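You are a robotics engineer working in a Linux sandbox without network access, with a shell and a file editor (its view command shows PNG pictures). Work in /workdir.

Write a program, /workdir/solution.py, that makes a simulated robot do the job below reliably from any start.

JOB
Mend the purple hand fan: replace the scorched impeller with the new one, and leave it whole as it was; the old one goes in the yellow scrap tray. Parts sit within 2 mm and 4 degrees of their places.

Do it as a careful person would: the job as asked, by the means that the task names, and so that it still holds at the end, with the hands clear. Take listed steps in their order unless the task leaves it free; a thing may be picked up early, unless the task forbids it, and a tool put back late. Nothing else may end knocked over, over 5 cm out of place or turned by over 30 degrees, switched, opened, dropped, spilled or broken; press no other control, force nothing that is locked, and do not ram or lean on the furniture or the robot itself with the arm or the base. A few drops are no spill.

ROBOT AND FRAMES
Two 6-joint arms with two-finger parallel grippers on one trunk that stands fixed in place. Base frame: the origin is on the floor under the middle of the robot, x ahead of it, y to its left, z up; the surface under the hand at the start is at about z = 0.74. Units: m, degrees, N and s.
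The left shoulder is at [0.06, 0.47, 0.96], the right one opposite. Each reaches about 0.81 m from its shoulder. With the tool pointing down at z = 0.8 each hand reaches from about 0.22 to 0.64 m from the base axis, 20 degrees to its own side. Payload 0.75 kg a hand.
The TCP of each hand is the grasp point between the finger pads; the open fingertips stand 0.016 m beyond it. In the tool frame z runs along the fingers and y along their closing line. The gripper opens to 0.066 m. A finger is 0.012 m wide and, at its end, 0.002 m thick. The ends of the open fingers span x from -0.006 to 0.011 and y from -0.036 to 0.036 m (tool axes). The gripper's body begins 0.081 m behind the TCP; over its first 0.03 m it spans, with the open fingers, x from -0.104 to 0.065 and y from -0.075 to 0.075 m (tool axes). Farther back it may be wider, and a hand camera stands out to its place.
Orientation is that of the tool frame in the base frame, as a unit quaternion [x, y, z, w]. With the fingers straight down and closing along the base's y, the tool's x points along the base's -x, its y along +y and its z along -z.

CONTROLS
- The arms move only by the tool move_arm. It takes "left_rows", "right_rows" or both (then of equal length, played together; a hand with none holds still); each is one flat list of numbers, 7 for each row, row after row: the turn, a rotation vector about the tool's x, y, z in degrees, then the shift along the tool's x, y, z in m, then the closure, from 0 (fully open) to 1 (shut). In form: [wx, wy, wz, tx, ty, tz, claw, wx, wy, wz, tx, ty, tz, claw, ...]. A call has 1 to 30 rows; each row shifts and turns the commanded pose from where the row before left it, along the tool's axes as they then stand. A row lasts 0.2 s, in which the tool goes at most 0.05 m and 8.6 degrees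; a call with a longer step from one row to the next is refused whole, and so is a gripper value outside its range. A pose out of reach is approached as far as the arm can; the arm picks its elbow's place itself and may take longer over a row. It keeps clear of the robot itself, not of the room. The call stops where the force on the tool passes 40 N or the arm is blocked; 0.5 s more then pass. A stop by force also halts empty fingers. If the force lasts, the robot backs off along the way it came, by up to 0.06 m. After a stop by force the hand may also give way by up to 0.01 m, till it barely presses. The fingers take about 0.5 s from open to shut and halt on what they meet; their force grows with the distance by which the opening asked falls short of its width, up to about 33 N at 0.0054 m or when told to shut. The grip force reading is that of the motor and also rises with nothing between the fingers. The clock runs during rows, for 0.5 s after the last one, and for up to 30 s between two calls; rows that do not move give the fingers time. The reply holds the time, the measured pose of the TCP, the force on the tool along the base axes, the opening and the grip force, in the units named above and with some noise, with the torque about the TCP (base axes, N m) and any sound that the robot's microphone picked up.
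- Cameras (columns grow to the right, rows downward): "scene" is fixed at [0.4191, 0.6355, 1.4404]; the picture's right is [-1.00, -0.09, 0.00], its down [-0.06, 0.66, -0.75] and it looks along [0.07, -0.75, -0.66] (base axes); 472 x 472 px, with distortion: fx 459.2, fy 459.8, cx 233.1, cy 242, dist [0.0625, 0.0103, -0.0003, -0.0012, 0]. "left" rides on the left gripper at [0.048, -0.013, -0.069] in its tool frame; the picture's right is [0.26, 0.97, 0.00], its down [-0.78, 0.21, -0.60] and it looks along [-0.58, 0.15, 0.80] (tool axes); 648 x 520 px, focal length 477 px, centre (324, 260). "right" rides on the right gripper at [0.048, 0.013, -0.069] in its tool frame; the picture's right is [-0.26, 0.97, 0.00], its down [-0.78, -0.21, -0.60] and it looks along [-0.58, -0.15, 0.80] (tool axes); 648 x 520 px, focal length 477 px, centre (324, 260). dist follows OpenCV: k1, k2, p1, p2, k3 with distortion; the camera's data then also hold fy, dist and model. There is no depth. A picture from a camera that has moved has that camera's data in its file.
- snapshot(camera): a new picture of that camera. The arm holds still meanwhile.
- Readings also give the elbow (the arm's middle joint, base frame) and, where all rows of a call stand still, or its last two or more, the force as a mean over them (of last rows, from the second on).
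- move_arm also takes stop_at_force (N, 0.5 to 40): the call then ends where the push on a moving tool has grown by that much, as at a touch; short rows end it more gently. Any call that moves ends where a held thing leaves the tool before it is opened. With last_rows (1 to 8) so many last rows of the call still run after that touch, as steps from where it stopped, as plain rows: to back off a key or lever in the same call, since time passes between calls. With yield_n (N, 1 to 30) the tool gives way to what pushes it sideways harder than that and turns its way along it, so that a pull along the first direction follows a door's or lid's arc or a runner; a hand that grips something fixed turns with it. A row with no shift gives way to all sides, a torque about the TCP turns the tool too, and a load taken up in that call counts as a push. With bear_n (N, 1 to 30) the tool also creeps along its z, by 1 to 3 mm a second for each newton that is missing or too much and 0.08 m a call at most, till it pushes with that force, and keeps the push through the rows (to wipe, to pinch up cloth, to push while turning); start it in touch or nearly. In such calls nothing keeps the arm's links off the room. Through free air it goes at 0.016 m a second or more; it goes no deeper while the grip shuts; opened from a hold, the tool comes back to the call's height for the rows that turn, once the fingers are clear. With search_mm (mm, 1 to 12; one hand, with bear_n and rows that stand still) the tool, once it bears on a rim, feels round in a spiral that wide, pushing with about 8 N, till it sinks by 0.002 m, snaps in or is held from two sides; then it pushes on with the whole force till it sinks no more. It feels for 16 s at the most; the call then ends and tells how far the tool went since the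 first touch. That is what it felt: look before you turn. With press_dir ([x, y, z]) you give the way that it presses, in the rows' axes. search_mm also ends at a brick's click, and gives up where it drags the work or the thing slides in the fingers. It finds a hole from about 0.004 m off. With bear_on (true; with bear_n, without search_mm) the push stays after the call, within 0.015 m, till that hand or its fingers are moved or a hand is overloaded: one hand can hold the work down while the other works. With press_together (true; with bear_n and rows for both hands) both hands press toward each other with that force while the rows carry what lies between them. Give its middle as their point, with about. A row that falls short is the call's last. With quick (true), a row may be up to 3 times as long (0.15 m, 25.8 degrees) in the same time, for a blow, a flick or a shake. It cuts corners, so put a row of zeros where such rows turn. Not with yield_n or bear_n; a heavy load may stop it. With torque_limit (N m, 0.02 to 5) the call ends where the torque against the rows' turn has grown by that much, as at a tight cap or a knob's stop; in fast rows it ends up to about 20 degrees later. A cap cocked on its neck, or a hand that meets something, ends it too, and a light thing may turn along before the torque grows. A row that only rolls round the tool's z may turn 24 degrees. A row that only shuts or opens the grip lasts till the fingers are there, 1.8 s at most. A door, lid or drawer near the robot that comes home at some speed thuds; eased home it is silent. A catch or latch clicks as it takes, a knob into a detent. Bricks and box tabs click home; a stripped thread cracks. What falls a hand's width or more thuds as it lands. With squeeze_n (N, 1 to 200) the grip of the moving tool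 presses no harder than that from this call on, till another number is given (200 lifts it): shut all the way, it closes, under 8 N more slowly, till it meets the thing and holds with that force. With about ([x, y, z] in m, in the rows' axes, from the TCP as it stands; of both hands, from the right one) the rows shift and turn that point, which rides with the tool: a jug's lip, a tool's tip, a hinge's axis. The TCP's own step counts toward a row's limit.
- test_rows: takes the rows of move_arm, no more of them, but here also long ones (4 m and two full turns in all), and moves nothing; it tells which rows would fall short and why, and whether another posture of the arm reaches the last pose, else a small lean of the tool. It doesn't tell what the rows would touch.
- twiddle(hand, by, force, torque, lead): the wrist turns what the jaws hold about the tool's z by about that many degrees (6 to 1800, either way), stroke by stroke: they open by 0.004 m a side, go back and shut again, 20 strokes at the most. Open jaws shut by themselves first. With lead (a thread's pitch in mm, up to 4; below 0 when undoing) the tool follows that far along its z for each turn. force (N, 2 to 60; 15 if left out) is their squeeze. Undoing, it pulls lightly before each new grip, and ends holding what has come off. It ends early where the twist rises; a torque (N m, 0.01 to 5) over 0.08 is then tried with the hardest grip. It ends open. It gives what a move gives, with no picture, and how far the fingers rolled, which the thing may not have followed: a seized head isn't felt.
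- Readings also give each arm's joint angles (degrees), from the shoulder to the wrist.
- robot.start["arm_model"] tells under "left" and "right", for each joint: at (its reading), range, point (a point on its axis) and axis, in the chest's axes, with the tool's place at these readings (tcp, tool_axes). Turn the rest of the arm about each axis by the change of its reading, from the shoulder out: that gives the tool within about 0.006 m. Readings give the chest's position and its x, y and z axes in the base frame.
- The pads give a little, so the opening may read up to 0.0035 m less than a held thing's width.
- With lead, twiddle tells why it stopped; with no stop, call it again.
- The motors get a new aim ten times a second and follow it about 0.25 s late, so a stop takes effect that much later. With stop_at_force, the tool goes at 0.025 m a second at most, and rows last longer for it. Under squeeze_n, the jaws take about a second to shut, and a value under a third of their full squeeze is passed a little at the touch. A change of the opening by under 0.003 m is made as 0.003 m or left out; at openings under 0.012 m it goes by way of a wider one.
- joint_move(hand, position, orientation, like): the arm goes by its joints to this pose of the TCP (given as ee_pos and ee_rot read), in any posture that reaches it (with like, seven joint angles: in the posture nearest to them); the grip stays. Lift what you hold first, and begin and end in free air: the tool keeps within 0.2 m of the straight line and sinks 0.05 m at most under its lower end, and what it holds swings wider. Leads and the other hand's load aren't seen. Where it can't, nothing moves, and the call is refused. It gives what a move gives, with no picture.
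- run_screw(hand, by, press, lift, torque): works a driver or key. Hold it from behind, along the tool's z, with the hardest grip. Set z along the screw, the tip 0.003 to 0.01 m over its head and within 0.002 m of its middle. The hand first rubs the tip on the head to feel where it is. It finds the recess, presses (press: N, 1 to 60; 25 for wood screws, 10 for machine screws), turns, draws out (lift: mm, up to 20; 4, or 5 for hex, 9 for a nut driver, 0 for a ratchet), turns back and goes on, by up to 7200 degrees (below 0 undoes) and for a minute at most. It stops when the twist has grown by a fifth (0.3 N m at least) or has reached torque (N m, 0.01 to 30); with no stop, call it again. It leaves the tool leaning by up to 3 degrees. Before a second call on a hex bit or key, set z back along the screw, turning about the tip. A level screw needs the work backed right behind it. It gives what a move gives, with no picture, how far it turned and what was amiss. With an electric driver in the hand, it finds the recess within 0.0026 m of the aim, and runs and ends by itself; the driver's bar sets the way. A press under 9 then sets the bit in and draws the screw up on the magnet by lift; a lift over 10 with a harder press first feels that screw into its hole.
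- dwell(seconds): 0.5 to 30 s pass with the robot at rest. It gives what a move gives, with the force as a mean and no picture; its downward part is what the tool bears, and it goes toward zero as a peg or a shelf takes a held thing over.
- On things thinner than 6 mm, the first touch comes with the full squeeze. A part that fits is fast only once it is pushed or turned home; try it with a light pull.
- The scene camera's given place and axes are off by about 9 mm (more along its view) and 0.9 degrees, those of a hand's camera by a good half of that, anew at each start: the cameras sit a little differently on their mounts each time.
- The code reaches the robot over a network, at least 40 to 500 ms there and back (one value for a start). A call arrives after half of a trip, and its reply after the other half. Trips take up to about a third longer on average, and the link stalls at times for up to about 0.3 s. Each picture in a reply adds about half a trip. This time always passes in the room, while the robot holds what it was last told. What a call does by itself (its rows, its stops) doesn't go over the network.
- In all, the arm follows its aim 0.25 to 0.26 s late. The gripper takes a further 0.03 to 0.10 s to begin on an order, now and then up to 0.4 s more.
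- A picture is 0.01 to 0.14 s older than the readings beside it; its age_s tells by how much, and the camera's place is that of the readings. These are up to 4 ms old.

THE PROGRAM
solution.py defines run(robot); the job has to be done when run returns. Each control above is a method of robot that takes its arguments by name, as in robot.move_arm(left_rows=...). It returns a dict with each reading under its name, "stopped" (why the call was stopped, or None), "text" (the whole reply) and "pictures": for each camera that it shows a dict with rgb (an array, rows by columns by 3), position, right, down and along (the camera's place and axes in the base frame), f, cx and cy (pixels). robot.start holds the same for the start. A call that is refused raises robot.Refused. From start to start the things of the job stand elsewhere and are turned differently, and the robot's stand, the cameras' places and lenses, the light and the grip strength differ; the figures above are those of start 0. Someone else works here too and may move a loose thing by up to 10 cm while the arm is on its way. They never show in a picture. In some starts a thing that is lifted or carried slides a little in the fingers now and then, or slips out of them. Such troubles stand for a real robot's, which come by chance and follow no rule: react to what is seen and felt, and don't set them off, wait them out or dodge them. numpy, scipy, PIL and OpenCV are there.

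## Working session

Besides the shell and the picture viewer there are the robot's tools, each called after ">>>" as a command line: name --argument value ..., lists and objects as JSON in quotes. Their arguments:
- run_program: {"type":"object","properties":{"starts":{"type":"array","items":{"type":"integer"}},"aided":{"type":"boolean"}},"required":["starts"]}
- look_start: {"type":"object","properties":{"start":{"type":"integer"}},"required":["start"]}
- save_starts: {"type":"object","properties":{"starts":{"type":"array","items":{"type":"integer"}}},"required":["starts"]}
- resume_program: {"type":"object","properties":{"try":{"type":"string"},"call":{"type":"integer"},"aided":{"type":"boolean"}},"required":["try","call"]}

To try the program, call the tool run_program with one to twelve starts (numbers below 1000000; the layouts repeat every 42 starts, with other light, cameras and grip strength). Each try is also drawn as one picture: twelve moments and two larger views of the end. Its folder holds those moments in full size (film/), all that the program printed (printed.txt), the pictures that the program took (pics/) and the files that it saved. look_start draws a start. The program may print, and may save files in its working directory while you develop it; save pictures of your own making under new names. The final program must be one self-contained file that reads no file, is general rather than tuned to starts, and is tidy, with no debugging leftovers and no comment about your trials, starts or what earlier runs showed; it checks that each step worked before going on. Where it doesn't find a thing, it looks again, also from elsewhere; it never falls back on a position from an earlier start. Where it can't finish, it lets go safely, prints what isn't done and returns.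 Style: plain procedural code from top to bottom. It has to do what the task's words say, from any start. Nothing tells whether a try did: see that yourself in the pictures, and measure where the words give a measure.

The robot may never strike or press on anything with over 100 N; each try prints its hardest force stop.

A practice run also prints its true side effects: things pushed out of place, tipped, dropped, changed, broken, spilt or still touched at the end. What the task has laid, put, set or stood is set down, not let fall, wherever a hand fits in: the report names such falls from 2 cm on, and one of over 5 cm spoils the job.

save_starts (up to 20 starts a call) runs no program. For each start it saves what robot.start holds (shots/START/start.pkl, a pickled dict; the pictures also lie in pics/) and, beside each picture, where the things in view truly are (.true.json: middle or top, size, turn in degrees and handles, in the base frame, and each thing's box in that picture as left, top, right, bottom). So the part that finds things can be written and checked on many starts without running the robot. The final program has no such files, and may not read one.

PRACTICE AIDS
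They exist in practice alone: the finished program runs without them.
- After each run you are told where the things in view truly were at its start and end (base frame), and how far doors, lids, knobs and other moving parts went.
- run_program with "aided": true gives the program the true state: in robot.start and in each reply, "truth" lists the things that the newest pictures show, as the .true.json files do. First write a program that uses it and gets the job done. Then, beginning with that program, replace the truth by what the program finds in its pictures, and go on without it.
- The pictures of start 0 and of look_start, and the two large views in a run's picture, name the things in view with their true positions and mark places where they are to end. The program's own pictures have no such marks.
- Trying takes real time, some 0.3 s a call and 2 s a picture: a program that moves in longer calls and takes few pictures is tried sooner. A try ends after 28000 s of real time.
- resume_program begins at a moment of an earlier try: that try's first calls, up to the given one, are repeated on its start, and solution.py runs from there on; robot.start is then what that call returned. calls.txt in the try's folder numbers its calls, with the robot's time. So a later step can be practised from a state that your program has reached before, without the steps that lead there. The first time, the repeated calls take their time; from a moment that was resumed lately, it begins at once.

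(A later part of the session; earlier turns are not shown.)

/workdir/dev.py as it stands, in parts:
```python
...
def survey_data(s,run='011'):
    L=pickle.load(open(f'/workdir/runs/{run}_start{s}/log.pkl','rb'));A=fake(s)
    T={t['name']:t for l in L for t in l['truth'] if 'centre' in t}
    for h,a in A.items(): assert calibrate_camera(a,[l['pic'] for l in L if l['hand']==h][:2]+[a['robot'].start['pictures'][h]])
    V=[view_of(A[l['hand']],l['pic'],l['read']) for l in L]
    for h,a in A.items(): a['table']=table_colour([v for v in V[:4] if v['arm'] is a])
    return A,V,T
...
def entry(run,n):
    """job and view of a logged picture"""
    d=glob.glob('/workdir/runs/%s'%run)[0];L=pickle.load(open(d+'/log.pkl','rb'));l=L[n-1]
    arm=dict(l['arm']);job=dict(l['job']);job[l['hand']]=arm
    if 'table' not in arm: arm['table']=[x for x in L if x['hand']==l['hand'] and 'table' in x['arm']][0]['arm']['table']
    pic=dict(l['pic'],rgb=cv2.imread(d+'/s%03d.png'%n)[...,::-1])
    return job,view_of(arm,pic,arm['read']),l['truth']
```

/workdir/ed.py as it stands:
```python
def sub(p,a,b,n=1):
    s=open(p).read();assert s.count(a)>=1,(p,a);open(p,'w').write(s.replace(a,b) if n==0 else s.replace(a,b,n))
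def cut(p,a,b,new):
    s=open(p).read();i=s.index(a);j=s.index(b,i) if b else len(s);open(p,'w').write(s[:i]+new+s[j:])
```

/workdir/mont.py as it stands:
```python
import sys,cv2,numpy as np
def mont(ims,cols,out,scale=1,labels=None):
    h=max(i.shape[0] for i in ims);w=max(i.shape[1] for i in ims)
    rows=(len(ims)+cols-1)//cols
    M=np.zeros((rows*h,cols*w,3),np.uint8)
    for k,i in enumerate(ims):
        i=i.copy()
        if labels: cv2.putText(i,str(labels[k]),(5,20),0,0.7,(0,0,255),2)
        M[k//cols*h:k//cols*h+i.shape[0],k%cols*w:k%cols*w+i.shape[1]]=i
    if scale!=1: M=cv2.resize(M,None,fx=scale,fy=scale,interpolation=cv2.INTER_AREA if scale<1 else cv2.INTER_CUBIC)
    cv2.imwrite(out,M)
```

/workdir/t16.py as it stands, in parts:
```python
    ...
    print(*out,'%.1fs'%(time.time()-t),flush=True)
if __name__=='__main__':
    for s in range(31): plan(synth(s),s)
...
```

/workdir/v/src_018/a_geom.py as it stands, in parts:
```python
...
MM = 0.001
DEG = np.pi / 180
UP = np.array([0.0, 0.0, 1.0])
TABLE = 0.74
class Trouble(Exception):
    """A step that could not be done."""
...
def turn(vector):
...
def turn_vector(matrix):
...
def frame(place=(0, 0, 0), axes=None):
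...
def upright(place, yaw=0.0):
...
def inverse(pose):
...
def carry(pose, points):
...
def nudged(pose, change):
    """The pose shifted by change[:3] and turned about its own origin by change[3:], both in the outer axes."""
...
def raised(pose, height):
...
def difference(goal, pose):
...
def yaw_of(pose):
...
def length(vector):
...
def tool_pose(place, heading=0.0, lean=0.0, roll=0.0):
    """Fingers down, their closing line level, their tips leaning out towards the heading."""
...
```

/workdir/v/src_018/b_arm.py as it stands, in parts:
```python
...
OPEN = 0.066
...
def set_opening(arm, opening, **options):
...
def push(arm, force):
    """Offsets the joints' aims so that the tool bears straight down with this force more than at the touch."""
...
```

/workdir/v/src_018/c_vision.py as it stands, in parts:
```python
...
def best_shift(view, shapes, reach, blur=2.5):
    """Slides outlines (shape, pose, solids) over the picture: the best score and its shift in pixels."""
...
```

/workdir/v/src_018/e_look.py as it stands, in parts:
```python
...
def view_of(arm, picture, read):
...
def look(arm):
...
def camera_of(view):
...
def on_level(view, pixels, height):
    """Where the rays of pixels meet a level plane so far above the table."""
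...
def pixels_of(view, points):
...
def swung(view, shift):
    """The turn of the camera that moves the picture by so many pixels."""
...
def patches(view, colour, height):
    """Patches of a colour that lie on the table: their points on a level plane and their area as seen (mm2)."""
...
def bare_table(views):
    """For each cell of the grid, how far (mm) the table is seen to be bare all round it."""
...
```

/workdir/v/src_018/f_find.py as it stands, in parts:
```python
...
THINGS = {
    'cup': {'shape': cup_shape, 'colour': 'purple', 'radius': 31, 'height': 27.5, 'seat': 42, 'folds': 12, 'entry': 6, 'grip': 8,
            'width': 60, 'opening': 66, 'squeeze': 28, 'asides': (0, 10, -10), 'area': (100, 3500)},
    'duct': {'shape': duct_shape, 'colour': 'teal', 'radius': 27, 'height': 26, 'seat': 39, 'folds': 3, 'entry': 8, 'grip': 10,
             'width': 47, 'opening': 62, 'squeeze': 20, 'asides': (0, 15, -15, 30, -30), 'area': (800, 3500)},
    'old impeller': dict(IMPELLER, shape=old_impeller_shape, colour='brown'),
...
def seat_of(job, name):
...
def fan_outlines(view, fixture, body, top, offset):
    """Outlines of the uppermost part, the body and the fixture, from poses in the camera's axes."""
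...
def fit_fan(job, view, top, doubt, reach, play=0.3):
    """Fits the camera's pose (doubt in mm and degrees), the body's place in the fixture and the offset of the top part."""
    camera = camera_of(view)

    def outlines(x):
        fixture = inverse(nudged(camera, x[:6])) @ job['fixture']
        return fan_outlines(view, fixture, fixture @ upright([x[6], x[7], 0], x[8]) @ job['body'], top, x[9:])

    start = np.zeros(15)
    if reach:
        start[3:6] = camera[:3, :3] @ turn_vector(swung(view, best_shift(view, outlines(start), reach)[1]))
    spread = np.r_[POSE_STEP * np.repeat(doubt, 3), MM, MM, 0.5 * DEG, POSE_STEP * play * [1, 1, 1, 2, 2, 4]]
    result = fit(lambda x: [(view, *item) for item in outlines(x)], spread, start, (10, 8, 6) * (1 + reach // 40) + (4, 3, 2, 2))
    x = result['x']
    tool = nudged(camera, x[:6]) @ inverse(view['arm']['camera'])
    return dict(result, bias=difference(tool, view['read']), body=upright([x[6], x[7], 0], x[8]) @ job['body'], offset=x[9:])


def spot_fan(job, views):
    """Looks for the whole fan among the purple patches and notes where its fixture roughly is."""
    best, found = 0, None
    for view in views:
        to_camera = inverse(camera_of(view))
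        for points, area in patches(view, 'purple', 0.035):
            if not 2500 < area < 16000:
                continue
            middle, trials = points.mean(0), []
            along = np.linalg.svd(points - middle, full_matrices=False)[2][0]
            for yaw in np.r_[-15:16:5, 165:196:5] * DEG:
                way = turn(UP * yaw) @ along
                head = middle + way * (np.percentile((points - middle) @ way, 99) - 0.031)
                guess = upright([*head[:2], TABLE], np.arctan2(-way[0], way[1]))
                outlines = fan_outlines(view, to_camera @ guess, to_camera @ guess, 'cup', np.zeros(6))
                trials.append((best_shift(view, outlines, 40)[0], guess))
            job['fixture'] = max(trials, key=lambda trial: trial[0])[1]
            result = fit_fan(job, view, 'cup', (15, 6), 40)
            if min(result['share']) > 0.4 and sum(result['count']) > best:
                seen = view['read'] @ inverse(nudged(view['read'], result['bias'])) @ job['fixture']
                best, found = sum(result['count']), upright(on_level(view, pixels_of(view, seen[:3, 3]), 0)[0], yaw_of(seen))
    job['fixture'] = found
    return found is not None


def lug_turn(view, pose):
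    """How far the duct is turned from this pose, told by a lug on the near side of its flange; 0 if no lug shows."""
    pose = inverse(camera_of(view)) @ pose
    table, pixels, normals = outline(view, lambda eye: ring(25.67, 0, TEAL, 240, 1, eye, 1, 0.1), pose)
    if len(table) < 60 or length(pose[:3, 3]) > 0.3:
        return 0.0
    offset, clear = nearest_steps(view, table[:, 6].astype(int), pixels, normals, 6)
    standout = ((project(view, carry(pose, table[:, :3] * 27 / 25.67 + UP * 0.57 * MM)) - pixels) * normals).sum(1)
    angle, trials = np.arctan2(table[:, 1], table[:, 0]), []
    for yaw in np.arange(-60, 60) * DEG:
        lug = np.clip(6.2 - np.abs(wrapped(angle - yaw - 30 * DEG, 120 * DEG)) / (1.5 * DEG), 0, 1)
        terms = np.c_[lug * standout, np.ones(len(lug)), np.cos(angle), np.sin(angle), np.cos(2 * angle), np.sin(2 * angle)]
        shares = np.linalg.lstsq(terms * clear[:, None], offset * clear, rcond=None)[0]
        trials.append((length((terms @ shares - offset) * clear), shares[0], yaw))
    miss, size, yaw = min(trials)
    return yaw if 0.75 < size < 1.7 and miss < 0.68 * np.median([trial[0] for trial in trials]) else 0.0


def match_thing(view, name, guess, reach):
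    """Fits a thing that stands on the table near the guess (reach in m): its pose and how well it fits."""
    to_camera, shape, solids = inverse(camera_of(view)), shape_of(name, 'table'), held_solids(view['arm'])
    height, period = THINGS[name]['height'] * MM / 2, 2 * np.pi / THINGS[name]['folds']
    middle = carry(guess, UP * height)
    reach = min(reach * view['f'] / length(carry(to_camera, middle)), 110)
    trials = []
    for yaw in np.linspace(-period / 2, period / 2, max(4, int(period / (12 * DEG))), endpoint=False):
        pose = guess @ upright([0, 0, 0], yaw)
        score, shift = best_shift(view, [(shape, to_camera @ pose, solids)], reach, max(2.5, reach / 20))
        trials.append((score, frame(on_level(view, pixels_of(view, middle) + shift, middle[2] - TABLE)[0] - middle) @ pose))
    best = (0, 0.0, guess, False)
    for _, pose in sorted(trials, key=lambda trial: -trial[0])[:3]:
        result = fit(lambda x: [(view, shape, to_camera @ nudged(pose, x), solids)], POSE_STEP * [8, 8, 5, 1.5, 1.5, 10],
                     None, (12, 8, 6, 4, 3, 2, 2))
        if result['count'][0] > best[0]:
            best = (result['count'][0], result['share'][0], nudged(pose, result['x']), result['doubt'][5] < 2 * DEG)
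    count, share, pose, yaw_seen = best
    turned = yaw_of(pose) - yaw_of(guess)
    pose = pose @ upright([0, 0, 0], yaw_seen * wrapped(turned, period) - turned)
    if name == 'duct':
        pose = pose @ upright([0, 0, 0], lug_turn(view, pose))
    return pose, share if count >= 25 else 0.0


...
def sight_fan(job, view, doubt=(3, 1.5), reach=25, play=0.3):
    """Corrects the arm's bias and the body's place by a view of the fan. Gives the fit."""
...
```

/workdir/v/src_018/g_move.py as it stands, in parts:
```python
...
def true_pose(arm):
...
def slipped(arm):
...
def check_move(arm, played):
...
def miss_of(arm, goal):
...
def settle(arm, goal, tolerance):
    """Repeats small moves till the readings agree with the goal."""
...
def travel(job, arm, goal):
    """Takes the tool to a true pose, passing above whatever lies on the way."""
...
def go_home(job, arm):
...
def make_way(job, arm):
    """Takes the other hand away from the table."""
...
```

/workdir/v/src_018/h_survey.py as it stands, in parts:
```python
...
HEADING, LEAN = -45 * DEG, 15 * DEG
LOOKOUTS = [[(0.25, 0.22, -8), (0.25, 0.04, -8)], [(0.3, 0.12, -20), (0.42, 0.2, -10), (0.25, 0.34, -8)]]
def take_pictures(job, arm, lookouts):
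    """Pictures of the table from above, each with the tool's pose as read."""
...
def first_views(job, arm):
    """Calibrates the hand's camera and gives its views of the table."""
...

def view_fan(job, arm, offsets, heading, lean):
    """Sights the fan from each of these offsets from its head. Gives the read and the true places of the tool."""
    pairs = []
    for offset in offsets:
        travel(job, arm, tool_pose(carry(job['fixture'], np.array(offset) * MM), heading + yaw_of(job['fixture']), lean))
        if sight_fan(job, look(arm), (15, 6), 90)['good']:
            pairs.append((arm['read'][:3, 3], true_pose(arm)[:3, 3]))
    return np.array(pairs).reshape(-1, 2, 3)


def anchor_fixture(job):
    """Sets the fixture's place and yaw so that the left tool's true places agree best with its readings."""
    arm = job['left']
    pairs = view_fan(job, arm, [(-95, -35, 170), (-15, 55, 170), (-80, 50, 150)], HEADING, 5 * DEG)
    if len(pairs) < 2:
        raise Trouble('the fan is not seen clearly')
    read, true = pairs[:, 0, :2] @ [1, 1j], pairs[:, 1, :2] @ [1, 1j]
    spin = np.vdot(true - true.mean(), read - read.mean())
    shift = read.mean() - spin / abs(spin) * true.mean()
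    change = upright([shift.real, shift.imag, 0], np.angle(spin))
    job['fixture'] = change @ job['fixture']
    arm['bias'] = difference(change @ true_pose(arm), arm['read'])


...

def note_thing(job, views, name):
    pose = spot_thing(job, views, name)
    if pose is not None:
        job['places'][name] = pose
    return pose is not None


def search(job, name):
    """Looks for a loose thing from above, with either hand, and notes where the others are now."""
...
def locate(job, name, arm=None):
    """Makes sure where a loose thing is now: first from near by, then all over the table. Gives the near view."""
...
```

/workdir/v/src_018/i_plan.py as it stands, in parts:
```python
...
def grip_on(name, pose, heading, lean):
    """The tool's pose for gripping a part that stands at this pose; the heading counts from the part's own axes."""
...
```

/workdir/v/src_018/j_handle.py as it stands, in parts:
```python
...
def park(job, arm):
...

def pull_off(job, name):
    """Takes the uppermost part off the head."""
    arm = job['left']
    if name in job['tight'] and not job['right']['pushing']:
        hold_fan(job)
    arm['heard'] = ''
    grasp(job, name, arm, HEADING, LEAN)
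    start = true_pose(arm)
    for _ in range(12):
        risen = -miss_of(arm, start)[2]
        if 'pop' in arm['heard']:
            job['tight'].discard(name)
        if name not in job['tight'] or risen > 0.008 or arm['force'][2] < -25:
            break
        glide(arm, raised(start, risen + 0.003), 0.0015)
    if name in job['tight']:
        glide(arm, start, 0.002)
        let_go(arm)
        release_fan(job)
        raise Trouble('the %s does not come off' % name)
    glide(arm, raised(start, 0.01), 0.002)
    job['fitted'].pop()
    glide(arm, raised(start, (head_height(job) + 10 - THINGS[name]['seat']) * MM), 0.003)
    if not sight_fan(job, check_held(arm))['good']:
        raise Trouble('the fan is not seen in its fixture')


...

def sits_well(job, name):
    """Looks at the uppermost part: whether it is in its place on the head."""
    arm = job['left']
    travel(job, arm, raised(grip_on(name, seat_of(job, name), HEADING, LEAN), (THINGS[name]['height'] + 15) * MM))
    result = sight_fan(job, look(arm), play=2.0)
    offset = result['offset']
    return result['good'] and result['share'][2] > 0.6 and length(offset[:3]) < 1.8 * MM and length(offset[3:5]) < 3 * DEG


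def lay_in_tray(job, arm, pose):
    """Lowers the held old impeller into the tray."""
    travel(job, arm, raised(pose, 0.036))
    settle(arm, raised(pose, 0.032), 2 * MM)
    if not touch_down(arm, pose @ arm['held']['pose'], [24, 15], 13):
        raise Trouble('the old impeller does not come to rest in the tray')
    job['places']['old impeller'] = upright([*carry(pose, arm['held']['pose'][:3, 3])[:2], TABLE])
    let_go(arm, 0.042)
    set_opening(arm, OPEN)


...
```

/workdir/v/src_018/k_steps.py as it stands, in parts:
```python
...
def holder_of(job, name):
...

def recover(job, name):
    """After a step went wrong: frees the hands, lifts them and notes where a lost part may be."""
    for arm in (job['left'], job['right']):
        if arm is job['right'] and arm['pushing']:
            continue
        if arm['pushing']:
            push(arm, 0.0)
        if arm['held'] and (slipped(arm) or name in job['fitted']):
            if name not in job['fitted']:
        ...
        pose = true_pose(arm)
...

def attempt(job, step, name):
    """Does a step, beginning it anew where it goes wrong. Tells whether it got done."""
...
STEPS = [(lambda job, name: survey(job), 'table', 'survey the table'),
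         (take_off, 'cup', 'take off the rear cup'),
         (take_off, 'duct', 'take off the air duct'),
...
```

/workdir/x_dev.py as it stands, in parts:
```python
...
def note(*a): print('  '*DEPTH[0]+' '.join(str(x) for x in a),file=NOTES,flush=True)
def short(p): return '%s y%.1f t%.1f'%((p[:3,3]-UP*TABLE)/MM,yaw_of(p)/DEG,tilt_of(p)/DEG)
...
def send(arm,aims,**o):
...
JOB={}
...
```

```bash
cd /workdir && nproc && cat > t20.py <<'EOF'
from dev import *
from multiprocessing import Pool
cv2.setNumThreads(1)
def load(run):
    d='/workdir/runs/'+run;L=pickle.load(open(d+'/log.pkl','rb'))
    arms={h:dict([x for x in L if x['hand']==h and 'table' in x['arm']][0]['arm'],bias=np.zeros(6)) for h in('left','right')}
    V=[view_of(arms[l['hand']],dict(l['pic'],rgb=cv2.imread(d+'/s%03d.png'%l['n'])[...,::-1]),l['arm']['read']) for l in L[:8]]
    T={}
    for l in L[:8]: T.update(l['truth'])
    return L,V,T
def one(run):
    try: L,V,T=load(run)
    except Exception as e: return run+' '+repr(e)
    tr=np.array(T['rear cup']['centre'][:2]);out=[run]
    for view in V[:4]:
        job={'body':np.eye(4),'fixture':None}
        to_camera = inverse(camera_of(view))
        for points, area in patches(view, 'purple', 0.035):
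            if not 2500 < area < 16000: continue
            middle, trials = points.mean(0), []
            along = np.linalg.svd(points - middle, full_matrices=False)[2][0]
            for yaw in np.r_[-15:16:5, 165:196:5] * DEG:
                way = turn(UP * yaw) @ along
                head = middle + way * (np.percentile((points - middle) @ way, 99) - 0.031)
                guess = upright([*head[:2], TABLE], np.arctan2(-way[0], way[1]))
                outlines = fan_outlines(view, to_camera @ guess, to_camera @ guess, 'cup', np.zeros(6))
                trials.append((best_shift(view, outlines, 40)[0], guess))
            job['fixture'] = max(trials, key=lambda trial: trial[0])[1]
            result = fit_fan(job, view, 'cup', (15, 6), 40)
            if min(result['share']) > 0.4:
                seen = view['read'] @ inverse(nudged(view['read'], result['bias'])) @ job['fixture']
                a=upright(on_level(view, pixels_of(view, seen[:3, 3]), 0)[0], yaw_of(seen))
                b=result['bias'];tool=nudged(view['read'],b)
                sw=frame(view['read'][:3,3])@upright([0,0,0],-b[5])@frame(-tool[:3,3])@job['fixture']
                out.append('   s%d %s n%d A %s %.1f  B %s %.1f  tilt %s'%(view.get('n') or 0,view['arm']['hand'][0],sum(result['count']),(a[:2,3]-tr)/MM,yaw_of(a)/DEG,(sw[:3,3]-np.r_[tr,TABLE])/MM,yaw_of(sw)/DEG,b[3:5]/DEG))
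    return '\n'.join(out)
if __name__=='__main__':
    np.set_printoptions(precision=0,suppress=True)
    runs=[r.split('/')[-1] for r in sorted(glob.glob('runs/01[6-9]_*'))]
    with Pool(4) as p:
        for o in p.imap(one,runs): print(o)
EOF
OMP_NUM_THREADS=1 timeout 550 python t20.py
```

```text
2
016_start0
   s0 r n254 A [ 5. 15.] 1.1  B [-2.  8. -2.] 1.1  tilt [-1.  1.]
   s0 l n258 A [ -9. -13.] -1.2  B [ 1. -7.  0.] -1.2  tilt [ 1. -1.]
016_start1
   s0 r n219 A [ 3. -7.] -0.1  B [ 5. -4.  1.] -0.1  tilt [ 1. -0.]
   s0 l n258 A [-26. -21.] -3.9  B [  3. -12.   3.] -3.9  tilt [ 2. -4.]
016_start3
   s0 l n215 A [ 7. -2.] -2.4  B [ 1. -7. -1.] -2.4  tilt [-1.  1.]
   s0 l n202 A [15. -2.] -2.0  B [ 8. -8. -2.] -2.0  tilt [-1.  1.]
016_start4 FileNotFoundError(2, 'No such file or directory')
016_start5
   s0 r n209 A [ 1. -4.] 1.5  B [ 1.  1. -2.] 1.5  tilt [1. 0.]
   s0 l n253 A [ 5. -6.] -0.5  B [ 0. -5.  3.] -0.5  tilt [0. 1.]
016_start6 FileNotFoundError(2, 'No such file or directory')
017_start1
   s0 r n219 A [ 3. -6.] -0.1  B [ 4. -4.  1.] -0.1  tilt [ 0. -0.]
   s0 l n257 A [-26. -20.] -3.9  B [  3. -11.   4.] -3.9  tilt [ 2. -5.]
017_start10
   s0 r n256 A [31. 14.] 0.5  B [ 1. 11. -3.] 0.5  tilt [0. 4.]
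   s0 l n257 A [-12.   6.] 0.1  B [4. 4. 0.] 0.1  tilt [-0. -2.]
017_start11
   s0 l n199 A [-1.  8.] -1.2  B [ 3. -0.  1.] -1.2  tilt [-2. -1.]
   s0 l n172 A [10.  7.] -1.2  B [ 9. -0.  2.] -1.2  tilt [-1. -0.]
017_start12
   s0 r n222 A [-11.  -7.] 3.7  B [-3.  3. -3.] 3.7  tilt [ 1. -1.]
   s0 l n254 A [-7.  1.] -0.7  B [3. 1. 3.] -0.7  tilt [-0. -2.]
017_start24
   s0 l n244 A [-3.  9.] 1.3  B [ 3.  5. -1.] 1.3  tilt [-1. -1.]
017_start25
   s0 r n256 A [-5. -1.] -5.0  B [  5. -13.   1.] -5.0  tilt [-3. -2.]
   s0 l n257 A [-5.  1.] 4.7  B [-3. 10.  1.] 4.7  tilt [ 2. -0.]
017_start3
   s0 l n214 A [ 6. -1.] -2.4  B [ 1. -7. -1.] -2.4  tilt [-1.  1.]
   s0 l n200 A [16. -2.] -2.0  B [ 8. -8. -2.] -2.0  tilt [-1.  1.]
017_start4
   s0 r n260 A [  8. -22.] -1.2  B [  8. -11.  -2.] -1.2  tilt [2. 1.]
   s0 l n223 A [  2. -15.] 2.1  B [0. 0. 0.] 2.1  tilt [ 3. -0.]
   s0 l n258 A [-18. -14.] 1.4  B [-5. -1.  0.] 1.4  tilt [ 3. -1.]
017_start6
   s0 l n222 A [21. -2.] -1.0  B [ 3. -7. -1.] -1.0  tilt [-1.  3.]
   s0 l n248 A [25.  0.] -0.4  B [ 5. -6. -1.] -0.4  tilt [-1.  3.]
017_start7
   s0 l n211 A [-14.   1.] -0.5  B [ 1. -1.  1.] -0.5  tilt [ 0. -2.]
   s0 l n198 A [-11.  -1.] -0.8  B [ 5. -2. -0.] -0.8  tilt [-1. -2.]
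017_start8
   s0 l n248 A [-1. 10.] 1.5  B [ 2.  5. -1.] 1.5  tilt [-1. -1.]
017_start9
   s0 r n252 A [14. -5.] -2.4  B [ 5. -6. -1.] -2.4  tilt [-0.  1.]
   s0 l n256 A [-17.  -6.] 2.1  B [-5.  4.  1.] 2.1  tilt [ 2. -2.]
018_start10
   s0 r n260 A [31. 14.] 0.4  B [ 2. 11. -3.] 0.4  tilt [0. 4.]
   s0 l n256 A [-12.   6.] 0.1  B [5. 5. 0.] 0.1  tilt [-0. -2.]
018_start11
   s0 l n196 A [-1.  7.] -1.3  B [3. 0. 0.] -1.3  tilt [-1. -1.]
   s0 l n170 A [10. 10.] -1.1  B [9. 1. 2.] -1.1  tilt [-2. -0.]
018_start12
   s0 r n222 A [-11.  -7.] 3.7  B [-3.  3. -3.] 3.7  tilt [ 1. -1.]
   s0 l n255 A [-7.  1.] -0.7  B [3. 0. 2.] -0.7  tilt [-0. -2.]
018_start13
   s0 l n245 A [ -4. -17.] -1.4  B [ 0. -8. -0.] -1.4  tilt [ 2. -1.]
018_start15
   s0 l n204 A [  1. -17.] -1.9  B [ -2. -10.   0.] -1.9  tilt [1. 1.]
   s0 l n139 A [  1. -20.] -1.9  B [  3. -11.  -2.] -1.9  tilt [2. 0.]
018_start19
   s0 l n239 A [-8. -7.] -4.3  B [  1. -12.   0.] -4.3  tilt [-1. -1.]
018_start24
   s0 l n242 A [-3.  9.] 1.3  B [ 3.  5. -1.] 1.3  tilt [-1. -1.]
018_start26
   s0 l n234 A [-4. -5.] -1.7  B [ 4. -2.  2.] -1.7  tilt [ 1. -2.]
018_start3
   s0 l n213 A [ 6. -2.] -2.5  B [ 1. -7. -1.] -2.5  tilt [-1.  1.]
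   s0 l n202 A [15. -2.] -2.0  B [ 8. -7. -2.] -2.0  tilt [-1.  1.]
018_start6
   s0 l n221 A [21. -3.] -1.2  B [ 4. -7. -1.] -1.2  tilt [-1.  3.]
   s0 l n256 A [25. -1.] -0.5  B [ 5. -8. -2.] -0.5  tilt [-1.  3.]
018_start8
   s0 l n250 A [-3.  9.] 1.4  B [ 2.  5. -1.] 1.4  tilt [-1. -1.]
018_start9
   s0 r n255 A [14. -6.] -2.5  B [ 5. -6. -1.] -2.5  tilt [0. 1.]
   s0 l n257 A [-17.  -6.] 2.1  B [-4.  4.  1.] 2.1  tilt [ 2. -2.]
019_start0
   s0 r n253 A [ 5. 15.] 1.1  B [-1.  8. -1.] 1.1  tilt [-1.  1.]
   s0 l n260 A [ -9. -13.] -1.2  B [ 1. -7.  0.] -1.2  tilt [ 1. -1.]
019_start1
   s0 r n219 A [ 3. -6.] -0.2  B [ 5. -4.  1.] -0.2  tilt [ 1. -0.]
   s0 l n256 A [-26. -21.] -3.9  B [  3. -12.   4.] -3.9  tilt [ 2. -4.]
019_start14
   s0 r n236 A [  1. -24.] -1.1  B [  9. -12.  -1.] -1.1  tilt [ 2. -1.]
   s0 l n232 A [25.  4.] -1.6  B [ 4. -6. -3.] -1.6  tilt [-2.  3.]
   s0 l n243 A [33.  6.] -0.6  B [ 5. -6. -4.] -0.6  tilt [-2.  4.]
019_start16
   s0 l n164 A [17.  9.] -4.6  B [16. -4. -2.] -4.6  tilt [-3. -0.]
019_start17
   s0 r n257 A [ 10. -16.] -1.9  B [ 8. -9.  2.] -1.9  tilt [2. 0.]
   s0 l n254 A [-7. 12.] 3.3  B [ 0. 10. -1.] 3.3  tilt [-0. -1.]
019_start18
   s0 r n223 A [ 22. -18.] -3.9  B [ 16. -16.  -0.] -3.9  tilt [1. 1.]
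   s0 l n224 A [-10.  -0.] -2.7  B [ 1. -6.  1.] -2.7  tilt [-1. -1.]
   s0 l n242 A [ 5. -1.] -2.9  B [12. -6.  1.] -2.9  tilt [-1. -1.]
019_start2
   s0 r n220 A [12. -2.] -3.1  B [ 8. -4. -3.] -3.1  tilt [-0.  1.]
   s0 l n255 A [-24.  -9.] 2.2  B [-6.  3.  4.] 2.2  tilt [ 3. -3.]
019_start20
   s0 r n231 A [ 3. 13.] 0.8  B [-1.  6.  1.] 0.8  tilt [-1.  0.]
   s0 l n222 A [-12. -12.] -1.3  B [-1. -5.  0.] -1.3  tilt [ 1. -2.]
019_start21
   s0 l n246 A [ 54. -14.] -7.1  B [ 18. -26.  -5.] -7.1  tilt [-2.  6.]
019_start22
   s0 r n185 A [-2.  5.] -0.4  B [ 2. -1.  1.] -0.4  tilt [-1. -1.]
   s0 l n255 A [ 1. -2.] 1.8  B [-2. -1. -3.] 1.8  tilt [0. 1.]
019_start23
   s0 r n254 A [ 1. -8.] -1.6  B [ 5. -6. -1.] -1.6  tilt [ 0. -1.]
   s0 l n239 A [ 11. -26.] -0.5  B [ -3. -15.  -2.] -0.5  tilt [2. 3.]
019_start27
   s0 r n258 A [-1. -3.] 1.0  B [1. 1. 0.] 1.0  tilt [ 1. -0.]
   s0 l n211 A [-10.   2.] 3.5  B [ 3.  9. -0.] 3.5  tilt [ 2. -2.]
   s0 l n260 A [-24.   3.] 2.8  B [-4. 10.  1.] 2.8  tilt [ 1. -3.]
```

```bash
cd /workdir && cat > e1.py <<'EOF'
from ed import *
p='src/f_find.py'
sub(p,"""    start = np.zeros(15)
    if reach:
        start[3:6] = camera[:3, :3] @ turn_vector(swung(view, best_shift(view, outlines(start), reach)[1]))
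""","""    trials = []
    for roll in np.arange(-(doubt[1] // 3), doubt[1] // 3 + 1) * 4 * DEG:
        score, shift = best_shift(view, outlines(np.r_[np.zeros(3), camera[:3, 2] * roll, np.zeros(9)]), reach)
        trials.append((score, camera[:3, :3] @ turn_vector(turn(UP * roll) @ swung(view, shift))))
    start = np.r_[np.zeros(3), max(trials, key=lambda trial: trial[0])[1], np.zeros(9)]
""")
cut(p,"def spot_fan(","def lug_turn(",'''def spot_fan(job, view):
    """Looks for the whole fan among the purple patches: how well it fits and the tool's pose in the fixture's axes."""
    to_camera, best = inverse(camera_of(view)), (0, None)
    for points, area in patches(view, 'purple', 0.035):
        if not 2500 < area < 16000:
            continue
        middle, trials = points.mean(0), []
        along = np.linalg.svd(points - middle, full_matrices=False)[2][0]
        for yaw in np.r_[-15:16:5, 165:196:5] * DEG:
            way = turn(UP * yaw) @ along
            head = middle + way * (np.percentile((points - middle) @ way, 99) - 0.031)
            guess = upright([*head[:2], TABLE], np.arctan2(-way[0], way[1]))
            outlines = fan_outlines(view, to_camera @ guess, to_camera @ guess, 'cup', np.zeros(6))
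            trials.append((best_shift(view, outlines, 40)[0], guess))
        guess = max(trials, key=lambda trial: trial[0])[1]
        result = fit_fan(dict(job, fixture=guess), view, 'cup', (15, 6), 40)
        if min(result['share']) > 0.4 and sum(result['count']) > best[0]:
            best = (sum(result['count']), inverse(guess) @ nudged(view['read'], result['bias']))
    return best


''')
p='src/h_survey.py'
cut(p,"def view_fan(","def note_thing(",'''def place_fixture(job, views):
    """Notes roughly where the fan's fixture is and how far each tool lies from its readings. Tells whether it shows."""
    sightings = [(*spot_fan(job, view), view) for view in views]
    sightings = sorted([sighting for sighting in sightings if sighting[0]], key=lambda sighting: sighting[0])
    if not sightings:
        return False
    _, tool, view = sightings[-1]
    yaw = yaw_of(view['read'] @ inverse(tool))
    job['fixture'] = upright([*(view['read'][:3, 3] - turn(UP * yaw) @ tool[:3, 3])[:2], TABLE], yaw)
    for _, tool, view in sightings:
        view['arm']['bias'] = difference(job['fixture'] @ tool, view['read'])
    return True


def view_fan(job, arm, offsets, heading, wanted):
    """Sights the fan from these offsets from its head till so many views are good. Gives the read and the true places."""
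    pairs = []
    for offset in offsets:
        travel(job, arm, tool_pose(carry(job['fixture'], np.array(offset) * MM), heading + yaw_of(job['fixture']), 10 * DEG))
        if sight_fan(job, look(arm), (15, 6), 90)['good']:
            pairs.append((arm['read'][:3, 3], true_pose(arm)[:3, 3]))
        if len(pairs) == wanted:
            return np.array(pairs)
    raise Trouble('the %s hand does not see the fan clearly' % arm['hand'])


def anchor_fixture(job):
    """Sets the fixture's place and yaw so that the left tool's true places agree best with its readings."""
    offsets = [(-95, -35, 170), (-80, 50, 150), (-15, 55, 170), (-130, 20, 210), (-60, 100, 200), (-110, -60, 220)]
    pairs = view_fan(job, job['left'], offsets, HEADING, 3)
    read, true = pairs[:, 0, :2] @ [1, 1j], pairs[:, 1, :2] @ [1, 1j]
    spin = np.vdot(true - true.mean(), read - read.mean())
    shift = read.mean() - spin / abs(spin) * true.mean()
    change = upright([shift.real, shift.imag, 0], np.angle(spin))
    job['fixture'] = change @ job['fixture']
    for arm in (job['left'], job['right']):
        if arm['bias'].any():
            arm['bias'] = difference(change @ true_pose(arm), arm['read'])


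def survey(job):
    """Finds the fan, the tray, the new impeller and the bare parts of the table."""
    left, right = job['left'], job['right']
    go_home(job, left)
    views = first_views(job, right) + first_views(job, left)
    for arm in (left, right, None):
        if place_fixture(job, views):
            break
        if arm is None:
            raise Trouble('the fan is not found')
        views += [view_of(arm, *item) for item in take_pictures(job, arm, LOOKOUTS[1])]
        go_home(job, arm)
    anchor_fixture(job)
    go_home(job, left)
    view_fan(job, right, [(-70, -135, 170), (-90, -160, 200), (-120, -130, 220), (-60, -90, 190)], 50 * DEG, 1)
    job['bare'] = bare_table(views)
    for name in ('tray', 'new impeller'):
        if not note_thing(job, views, name) and not search(job, name):
            raise Trouble('the %s is not found' % name)


''')
EOF
python e1.py && grep -n "anchor_fixture\|view_fan" -r src | head; grep -n "tray\|touch\|let_go" runs/019_start14/notes.txt | cut -c1-200
```

```text
src/h_survey.py:49:def view_fan(job, arm, offsets, heading, wanted):
src/h_survey.py:61:def anchor_fixture(job):
src/h_survey.py:64:    pairs = view_fan(job, job['left'], offsets, HEADING, 3)
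src/h_survey.py:87:    anchor_fixture(job)
src/h_survey.py:89:    view_fan(job, right, [(-70, -135, 170), (-90, -160, 200), (-120, -130, 220), (-60, -90, 190)], 50 * DEG, 1)
6:  # s2 c5 tray(570 -5 0 y0 t0)
28:  = match_thing s1 tray [580.8  -5.6  -6.9] y-89.7 t0.8 0.98
29:  = match_thing s2 tray [576.9 -12.7   2.9] y-89.7 t2.1 0.97
30:  = match_thing s3 tray [588.7  -4.3  -5.1] y-89.6 t0.7 0.97
31:  = match_thing s4 tray [580.5  -1.8   1.8] y-88.5 t1.7 0.95
86:    * let_go left
131:    * let_go left
168:  * locate  tray left
173:    = match_thing s22 tray [581.6  -5.8  -1.3] y-89.5 t0.5 0.97
175:  * lay_in_tray  left 
191:    * let_go left 0.042
196:  * locate  tray left
199:    # s23 c135 old(596 5 4 y-2 t0) tray(580 0 0 y-3 t0)
200:    = match_thing s23 tray [587.6  -1.1  -1.2] y-91.5 t0.4 0.95
201:  = seen_in_tray True
260:  * let_go left
335:  * let_go left
398:  * let_go left
```

```bash
cd /workdir && python - <<'EOF'
from ed import *
sub('src/h_survey.py',"""    for arm in (job['left'], job['right']):
        if arm['bias'].any():
            arm['bias'] = difference(change @ true_pose(arm), arm['read'])
""","""    arm['bias'] = difference(change @ true_pose(arm), arm['read'])
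""")
sub('src/h_survey.py',"""    offsets = [(-95, -35, 170),""","""    arm = job['left']
    offsets = [(-95, -35, 170),""")
sub('src/h_survey.py',"view_fan(job, job['left'], offsets","view_fan(job, arm, offsets")
EOF
sed -n 14,27p runs/019_start14/notes.txt | cut -c1-200; sed -n 160,201p runs/019_start14/notes.txt | cut -c1-200; ./vw.py 019_start14 22 23
```

```text
    > l c12 t20 tip [391.9 121.4 151.8] F [-4.5  5.4  0.2]  w66.0   
    # s5 c13
    = sight_fan True bias [31.3 10.2  2.2 -2.6  3.1  1.3] body [-0.5  0.1 -0. ] off [-0.1 -0.   0.   0.1 -0.   0. ] [94 94 93] [77, 46, 113]
    > l c14 t22 tip [473.1 209.4 155.9] F [ 5.4 -4.3 -0.6]  w66.0   
    # s6 c15
    = sight_fan True bias [31.6 10.1  1.  -3.1  2.6  1.4] body [-0.4  0.3  0. ] off [-0.1  0.  -0.   0.1  0.  -0.1] [100 100  95] [63, 17, 117]
    > l c16 t24 tip [407.8 203.9 136.4] F [ 5.3 -4.6 -1.6]  w66.0   
    # s7 c17
    = sight_fan True bias [31.5 11.1  1.2 -2.6  2.9  2. ] body [-0.4  0.1  0. ] off [-0.   0.   0.  -0.  -0.1 -0. ] [100  94  96] [64, 46, 129]
  = anchor_fixture [456.7 141.2   0. ] y-0.3 t0.0
  > l c18 t27 tip [277.3 357.9 249.2] F [ 4.5 -2.8  2.3]  w66.0   
  > r c19 t30 tip [389.4   6.5 155.2] F [-4.8 -6.9 -0.4]  w66.0   
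  # s8 c20
  = sight_fan True bias [-2.5  1.7  2.2  1.2 -1.   1.3] body [-0.5  0.   0.1] off [ 0. -0.  0.  0. -0.  0.] [96 82 99] [49, 36, 132]
    > l c106 t160 tip [456.1 143.   61.6] F [-0.5  1.3 -2.9] R20 w35.2   
    # s21 c107 old(455 147 60 y0 t0)
    = sight_held True in hand [ 2.8 -0.  17.2]; world [456.5 142.6  60.5] y-0.8 t0.1
    = sight_fan True bias [ 3.1  2.1  1.7 -2.6  2.6  2.8] body [-0.2  0.8 -0.2] off [0. 0. 0. 0. 0. 0.] [100  91] [19, 68]
  > r c108 t164 tip [458.1  71.9  48.8] F [ 0.6 -1.   6.4]  w0.0   
  > r c109 t166 tip [456.4  70.7  83.8] F [ 4.4  4.3 -5.2]  w0.0   
  > r c110 t170 tip [ 275.1 -358.2  245.5] F [3.3 3.  1.1]  w0.0   
  > r c111 t172 tip [ 275.4 -358.8  245.1] F [1.9 0.9 1.5]  w66.0   
  * locate  tray left
    > r c112 t173 tip [ 272.4 -363.1  244.1] F [-3.8 -1.  -2.5]  w66.0   
    > l c113 t174 tip [456.6 141.8  68.6] F [ 0.2  0.3 -4.1]  w35.2   
    > l c114 t175 tip [428.3  76.6 101.4] F [-6.1  7.5 -0.4]  w35.2   
    # s22 c115 old(426 77 93 y0 t16)
    = match_thing s22 tray [581.6  -5.8  -1.3] y-89.5 t0.5 0.97
  = sight_held True in hand [ 2.5  0.  17.6]; world [428.8  76.2  99.8] y2.1 t16.6
  * lay_in_tray  left 
    > l c116 t178 tip [587.4  -4.   60.6] F [-8.6  7.1  1.9]  w35.2   
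    > l c117 t180 tip [587.4  -5.1  40.2] F [-5.   3.2  2.3]  w35.2   
    > l c118 t181 tip [587.6  -3.9  37.4] F [ 6.9 -6.9 -1.1]  w35.2   
    > l c119 t182 tip [586.7  -3.7  35.3] F [ 9.4 -8.7 -2.5]  w35.2   
    > l c120 t183 tip [586.3  -2.5  35.5] F [ 0.1 -0.7 -3.4]  w35.2   
    > l c121 t184 tip [590.8  -5.9  48.2] F [ 6.4 -4.9 -3.6]  w35.2   
    > l c122 t185 tip [590.3  -6.   48.3] F [ 5.3 -5.3 -1.4]  w35.2   
    * lower left  
      > l c123 t187 tip [585.   -1.9  25.3] F [-6.5  5.5  3.1]  w35.2   
      > l c124 t189 tip [587.8  -2.8  20.2] F [-8.2  7.1  2.8]  w35.2   
      > l c125 t190 tip [588.5  -3.2  13.4] F [-3.1  2.8  2.3]  w35.2   
      > l c126 t192 tip [588.4  -4.9  15.3] F [-1.3  0.5 -1.3]  w35.2   
      > l c127 t193 tip [589.8  -4.6  14.3] F [-7.6  7.2  2.6]  w35.2   
      > l c128 t195 tip [590.1  -5.5  11.6] F [-7.3  7.1  7.1]  w35.2   
    = lower -0.1
    * let_go left 0.042
      > l c129 t196 tip [589.8  -5.2   9.4] F [-8.8  8.1  4.2]  w35.0   
      > l c130 t197 tip [589.5  -4.8   8.3] F [-7.   5.8  2.5]  w42.2   
      > l c131 t200 tip [588.5  -4.2  31.7] F [ 6.8 -6.7 -3.6]  w42.2   
    > l c132 t201 tip [587.7  -4.2  33.1] F [ 8.3 -9.9 -2.9]  w66.0   
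  * locate  tray left
    > l c133 t203 tip [587.   -2.4  56.2] F [ 8.1 -7.6 -3.9]  w66.0   
    > l c134 t204 tip [487.1  51.2  94.8] F [-0.6  0.4 -3.3]  w66.0   
    # s23 c135 old(596 5 4 y-2 t0) tray(580 0 0 y-3 t0)
    = match_thing s23 tray [587.6  -1.1  -1.2] y-91.5 t0.4 0.95
  = seen_in_tray True
```

View /workdir/v/o.png

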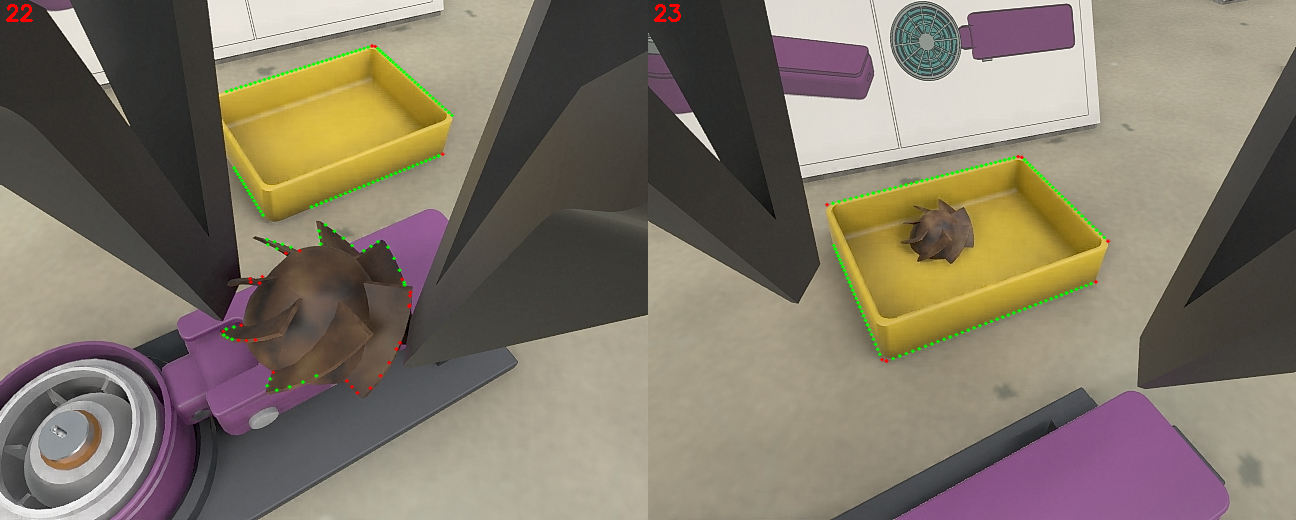

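```bash
cd /workdir && cat > sl.py <<'EOF'
#!/usr/bin/env python3
import sys,glob,re,numpy as np
for d in sorted(glob.glob('/workdir/runs/%s*'%sys.argv[1])):
    try: L=open(d+'/notes.txt').read().split('\n')
    except Exception: continue
    last=None;c='';what=''
    for i,l in enumerate(L):
        m=re.search(r' c(\d+)',l)
        if m: c=m.group(1)
        if '* grasp' in l: last=None;what=l.split('grasp')[1].strip()[:12]
        m=re.search(r'sight_held (\w+) in hand \[(.*?)\]',l)
        if m:
            p=np.array(m.group(2).split(),float)
            if m.group(1)=='False' or (last is not None and np.abs(p-last).max()>2.2): print(d.split('/')[-1],'line',i+1,'c'+c,what,m.group(1),last,p)
            last=p
EOF
chmod +x sl.py; ./sl.py 01[6-9]
```

```text
016_start0 line 394 c258 cup left -0. True [ 5.4  0.3 23.6] [ 8.1  0.1 29.5]
016_start1 line 81 c52 cup left -0. True [ 5.2  0.2 25.4] [ 7.8  0.1 29.6]
016_start3 line 512 c325 cup left -0. True [ 5.3 -0.  24.2] [ 7.4  0.1 30.6]
016_start3 line 586 c369 cup left -0. True [ 5.4  0.  23.8] [ 9.3  0.  32.8]
016_start3 line 637 c403 cup left -0. True [ 6.2  0.1 24.7] [ 7.2  0.1 27.6]
016_start3 line 648 c408 cup left -0. True [ 7.2  0.1 27.6] [ 8.1  0.1 30.8]
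017_start25 line 176 c119 old impeller True [ 2.6 -0.  17.3] [ 2.5  0.1 21. ]
017_start25 line 288 c195 new impeller True [ 2.9 -0.1 18.7] [ 4.2 -0.4 21.9]
017_start25 line 464 c305 cup left -0. True [ 5.6  0.1 23.1] [ 6.8  0.1 27. ]
018_start24 line 80 c54 cup left -0. True [ 5.4  0.2 24.4] [ 6.7  0.  27.4]
019_start0 line 399 c258 cup left -0. True [ 6.   0.3 23.4] [ 7.1  0.1 26.6]
019_start1 line 123 c81 duct left -0 True [ 5.1  0.1 24.8] [ 7.9 -0.  28.3]
019_start1 line 324 c213 new impeller True [ 3.1  0.2 18.6] [ 5.3  0.  21.6]
019_start14 line 302 c200 duct left -0 True [ 5.5 -0.2 23.6] [ 6.4 -0.1 26.7]
019_start17 line 325 c215 new impeller True [ 1.9 -0.2 17.7] [ 4.7 -0.  20.8]
019_start23 line 281 c186 new impeller True [ 4.8  0.1 19.3] [ 4.6 -0.  22.5]
019_start27 line 227 c151 old impeller True [ 4.  -0.1 18.9] [ 4.1 -0.3 21.1]
```

```bash
cd /workdir && cat > e2.py <<'EOF'
from ed import *
p='src/j_handle.py'
cut(p,"def sits_well(","def lay_in_tray(",'''def offset_on_head(job, name):
    """Looks for a part on top of the head. Gives how far it is shifted and turned from its seat, or None."""
    arm = job['left']
    travel(job, arm, raised(grip_on(name, seat_of(job, name), HEADING, LEAN), (THINGS[name]['height'] + 15) * MM))
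    result = sight_fan(job, look(arm), play=2.0)
    return result['offset'] if result['good'] and result['share'][2] > 0.6 else None


def sits_well(job, name):
    offset = offset_on_head(job, name)
    return offset is not None and length(offset[:3]) < 1.8 * MM and length(offset[3:5]) < 3 * DEG


''')
sub(p,"""    travel(job, arm, raised(pose, 0.036))
    settle(""","""    travel(job, arm, raised(pose, 0.04))
    before = job['places']['tray']
    tray, share = match_thing(look(arm), 'tray', before, 0.02)
    if share > 0.6:
        job['places']['tray'], pose = tray, frame([*(tray - before)[:2, 3], 0]) @ pose
    settle(""")
p='src/k_steps.py'
sub(p,"""        pull_off(job, name)
    if holder_of(job, name):
        park(job, job['left'])
""","""        pull_off(job, name)
    if holder_of(job, name):
        park(job, job['left'])
    else:
        locate(job, name)
""")
cut(p,"def recover(","def attempt(",'''def note_lost(job, name, last):
    """Notes where a part may lie that was last held at this pose: back on the head, or else on the table below."""
    job['places'][name] = upright([*last[:2, 3], TABLE], yaw_of(last))
    if length((last - job['fixture'])[:2, 3]) < 0.05:
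        make_way(job, job['left'])
        if offset_on_head(dict(job, fitted=job['fitted'] + [name]), name) is not None:
            job['fitted'].append(name)
            del job['places'][name]


def recover(job, name):
    """After a step went wrong: frees the hands, lifts them and notes where a lost part may be."""
    lost = None
    for arm in (job['left'], job['right']):
        if arm is job['right'] and arm['pushing']:
            continue
        if arm['pushing']:
            push(arm, 0.0)
        pose = true_pose(arm)
        if arm['held'] and (slipped(arm) or name in job['fitted']):
            lost, arm['held'] = None if name in job['fitted'] else pose @ arm['held']['pose'], None
        if not arm['held'] and arm is job['left'] and name in THINGS:
            set_opening(arm, max(THINGS[name]['opening'] * MM, arm['opening']))
        if pose[2, 3] < TABLE + 0.11:
            glide(arm, raised(pose, TABLE + 0.11 - pose[2, 3]), 0.006)
        if not arm['held']:
            set_opening(arm, OPEN)
    if lost is not None:
        note_lost(job, name, lost)


''')
EOF
python e2.py && cat > x_inj.py <<'EOF'

INJ={}
_glide=glide
def glide(arm,goal,stride=0.04):
    if 'rng' not in INJ: INJ.update(rng=np.random.default_rng(int(abs(arm['robot'].start['left_ee_pos'][0])*1e4)+SEED),n=0)
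    far=length(miss_of(arm,goal)[:3])
    if arm['held'] and not arm['pushing'] and INJ['n']<1 and far>0.012 and arm['held']['name'] not in JOB['fitted'] and INJ['rng'].random()<RATE:
        INJ['n']+=1;mid=nudged(true_pose(arm),miss_of(arm,goal)*INJ['rng'].uniform(.2,.9));_glide(arm,mid,stride)
        note('!! Trouble INJECTED',arm['held']['name'],short(true_pose(arm)@arm['held']['pose']))
        set_opening(arm,min(arm['opening']+.006,OPEN));send(arm,[arm['aim']]*3);set_opening(arm,0);check_move(arm,True)
    _glide(arm,goal,stride)
SEED=1;RATE=.07
EOF
./build.sh x_dev.py x_inj.py
```

```text
(no output)
```

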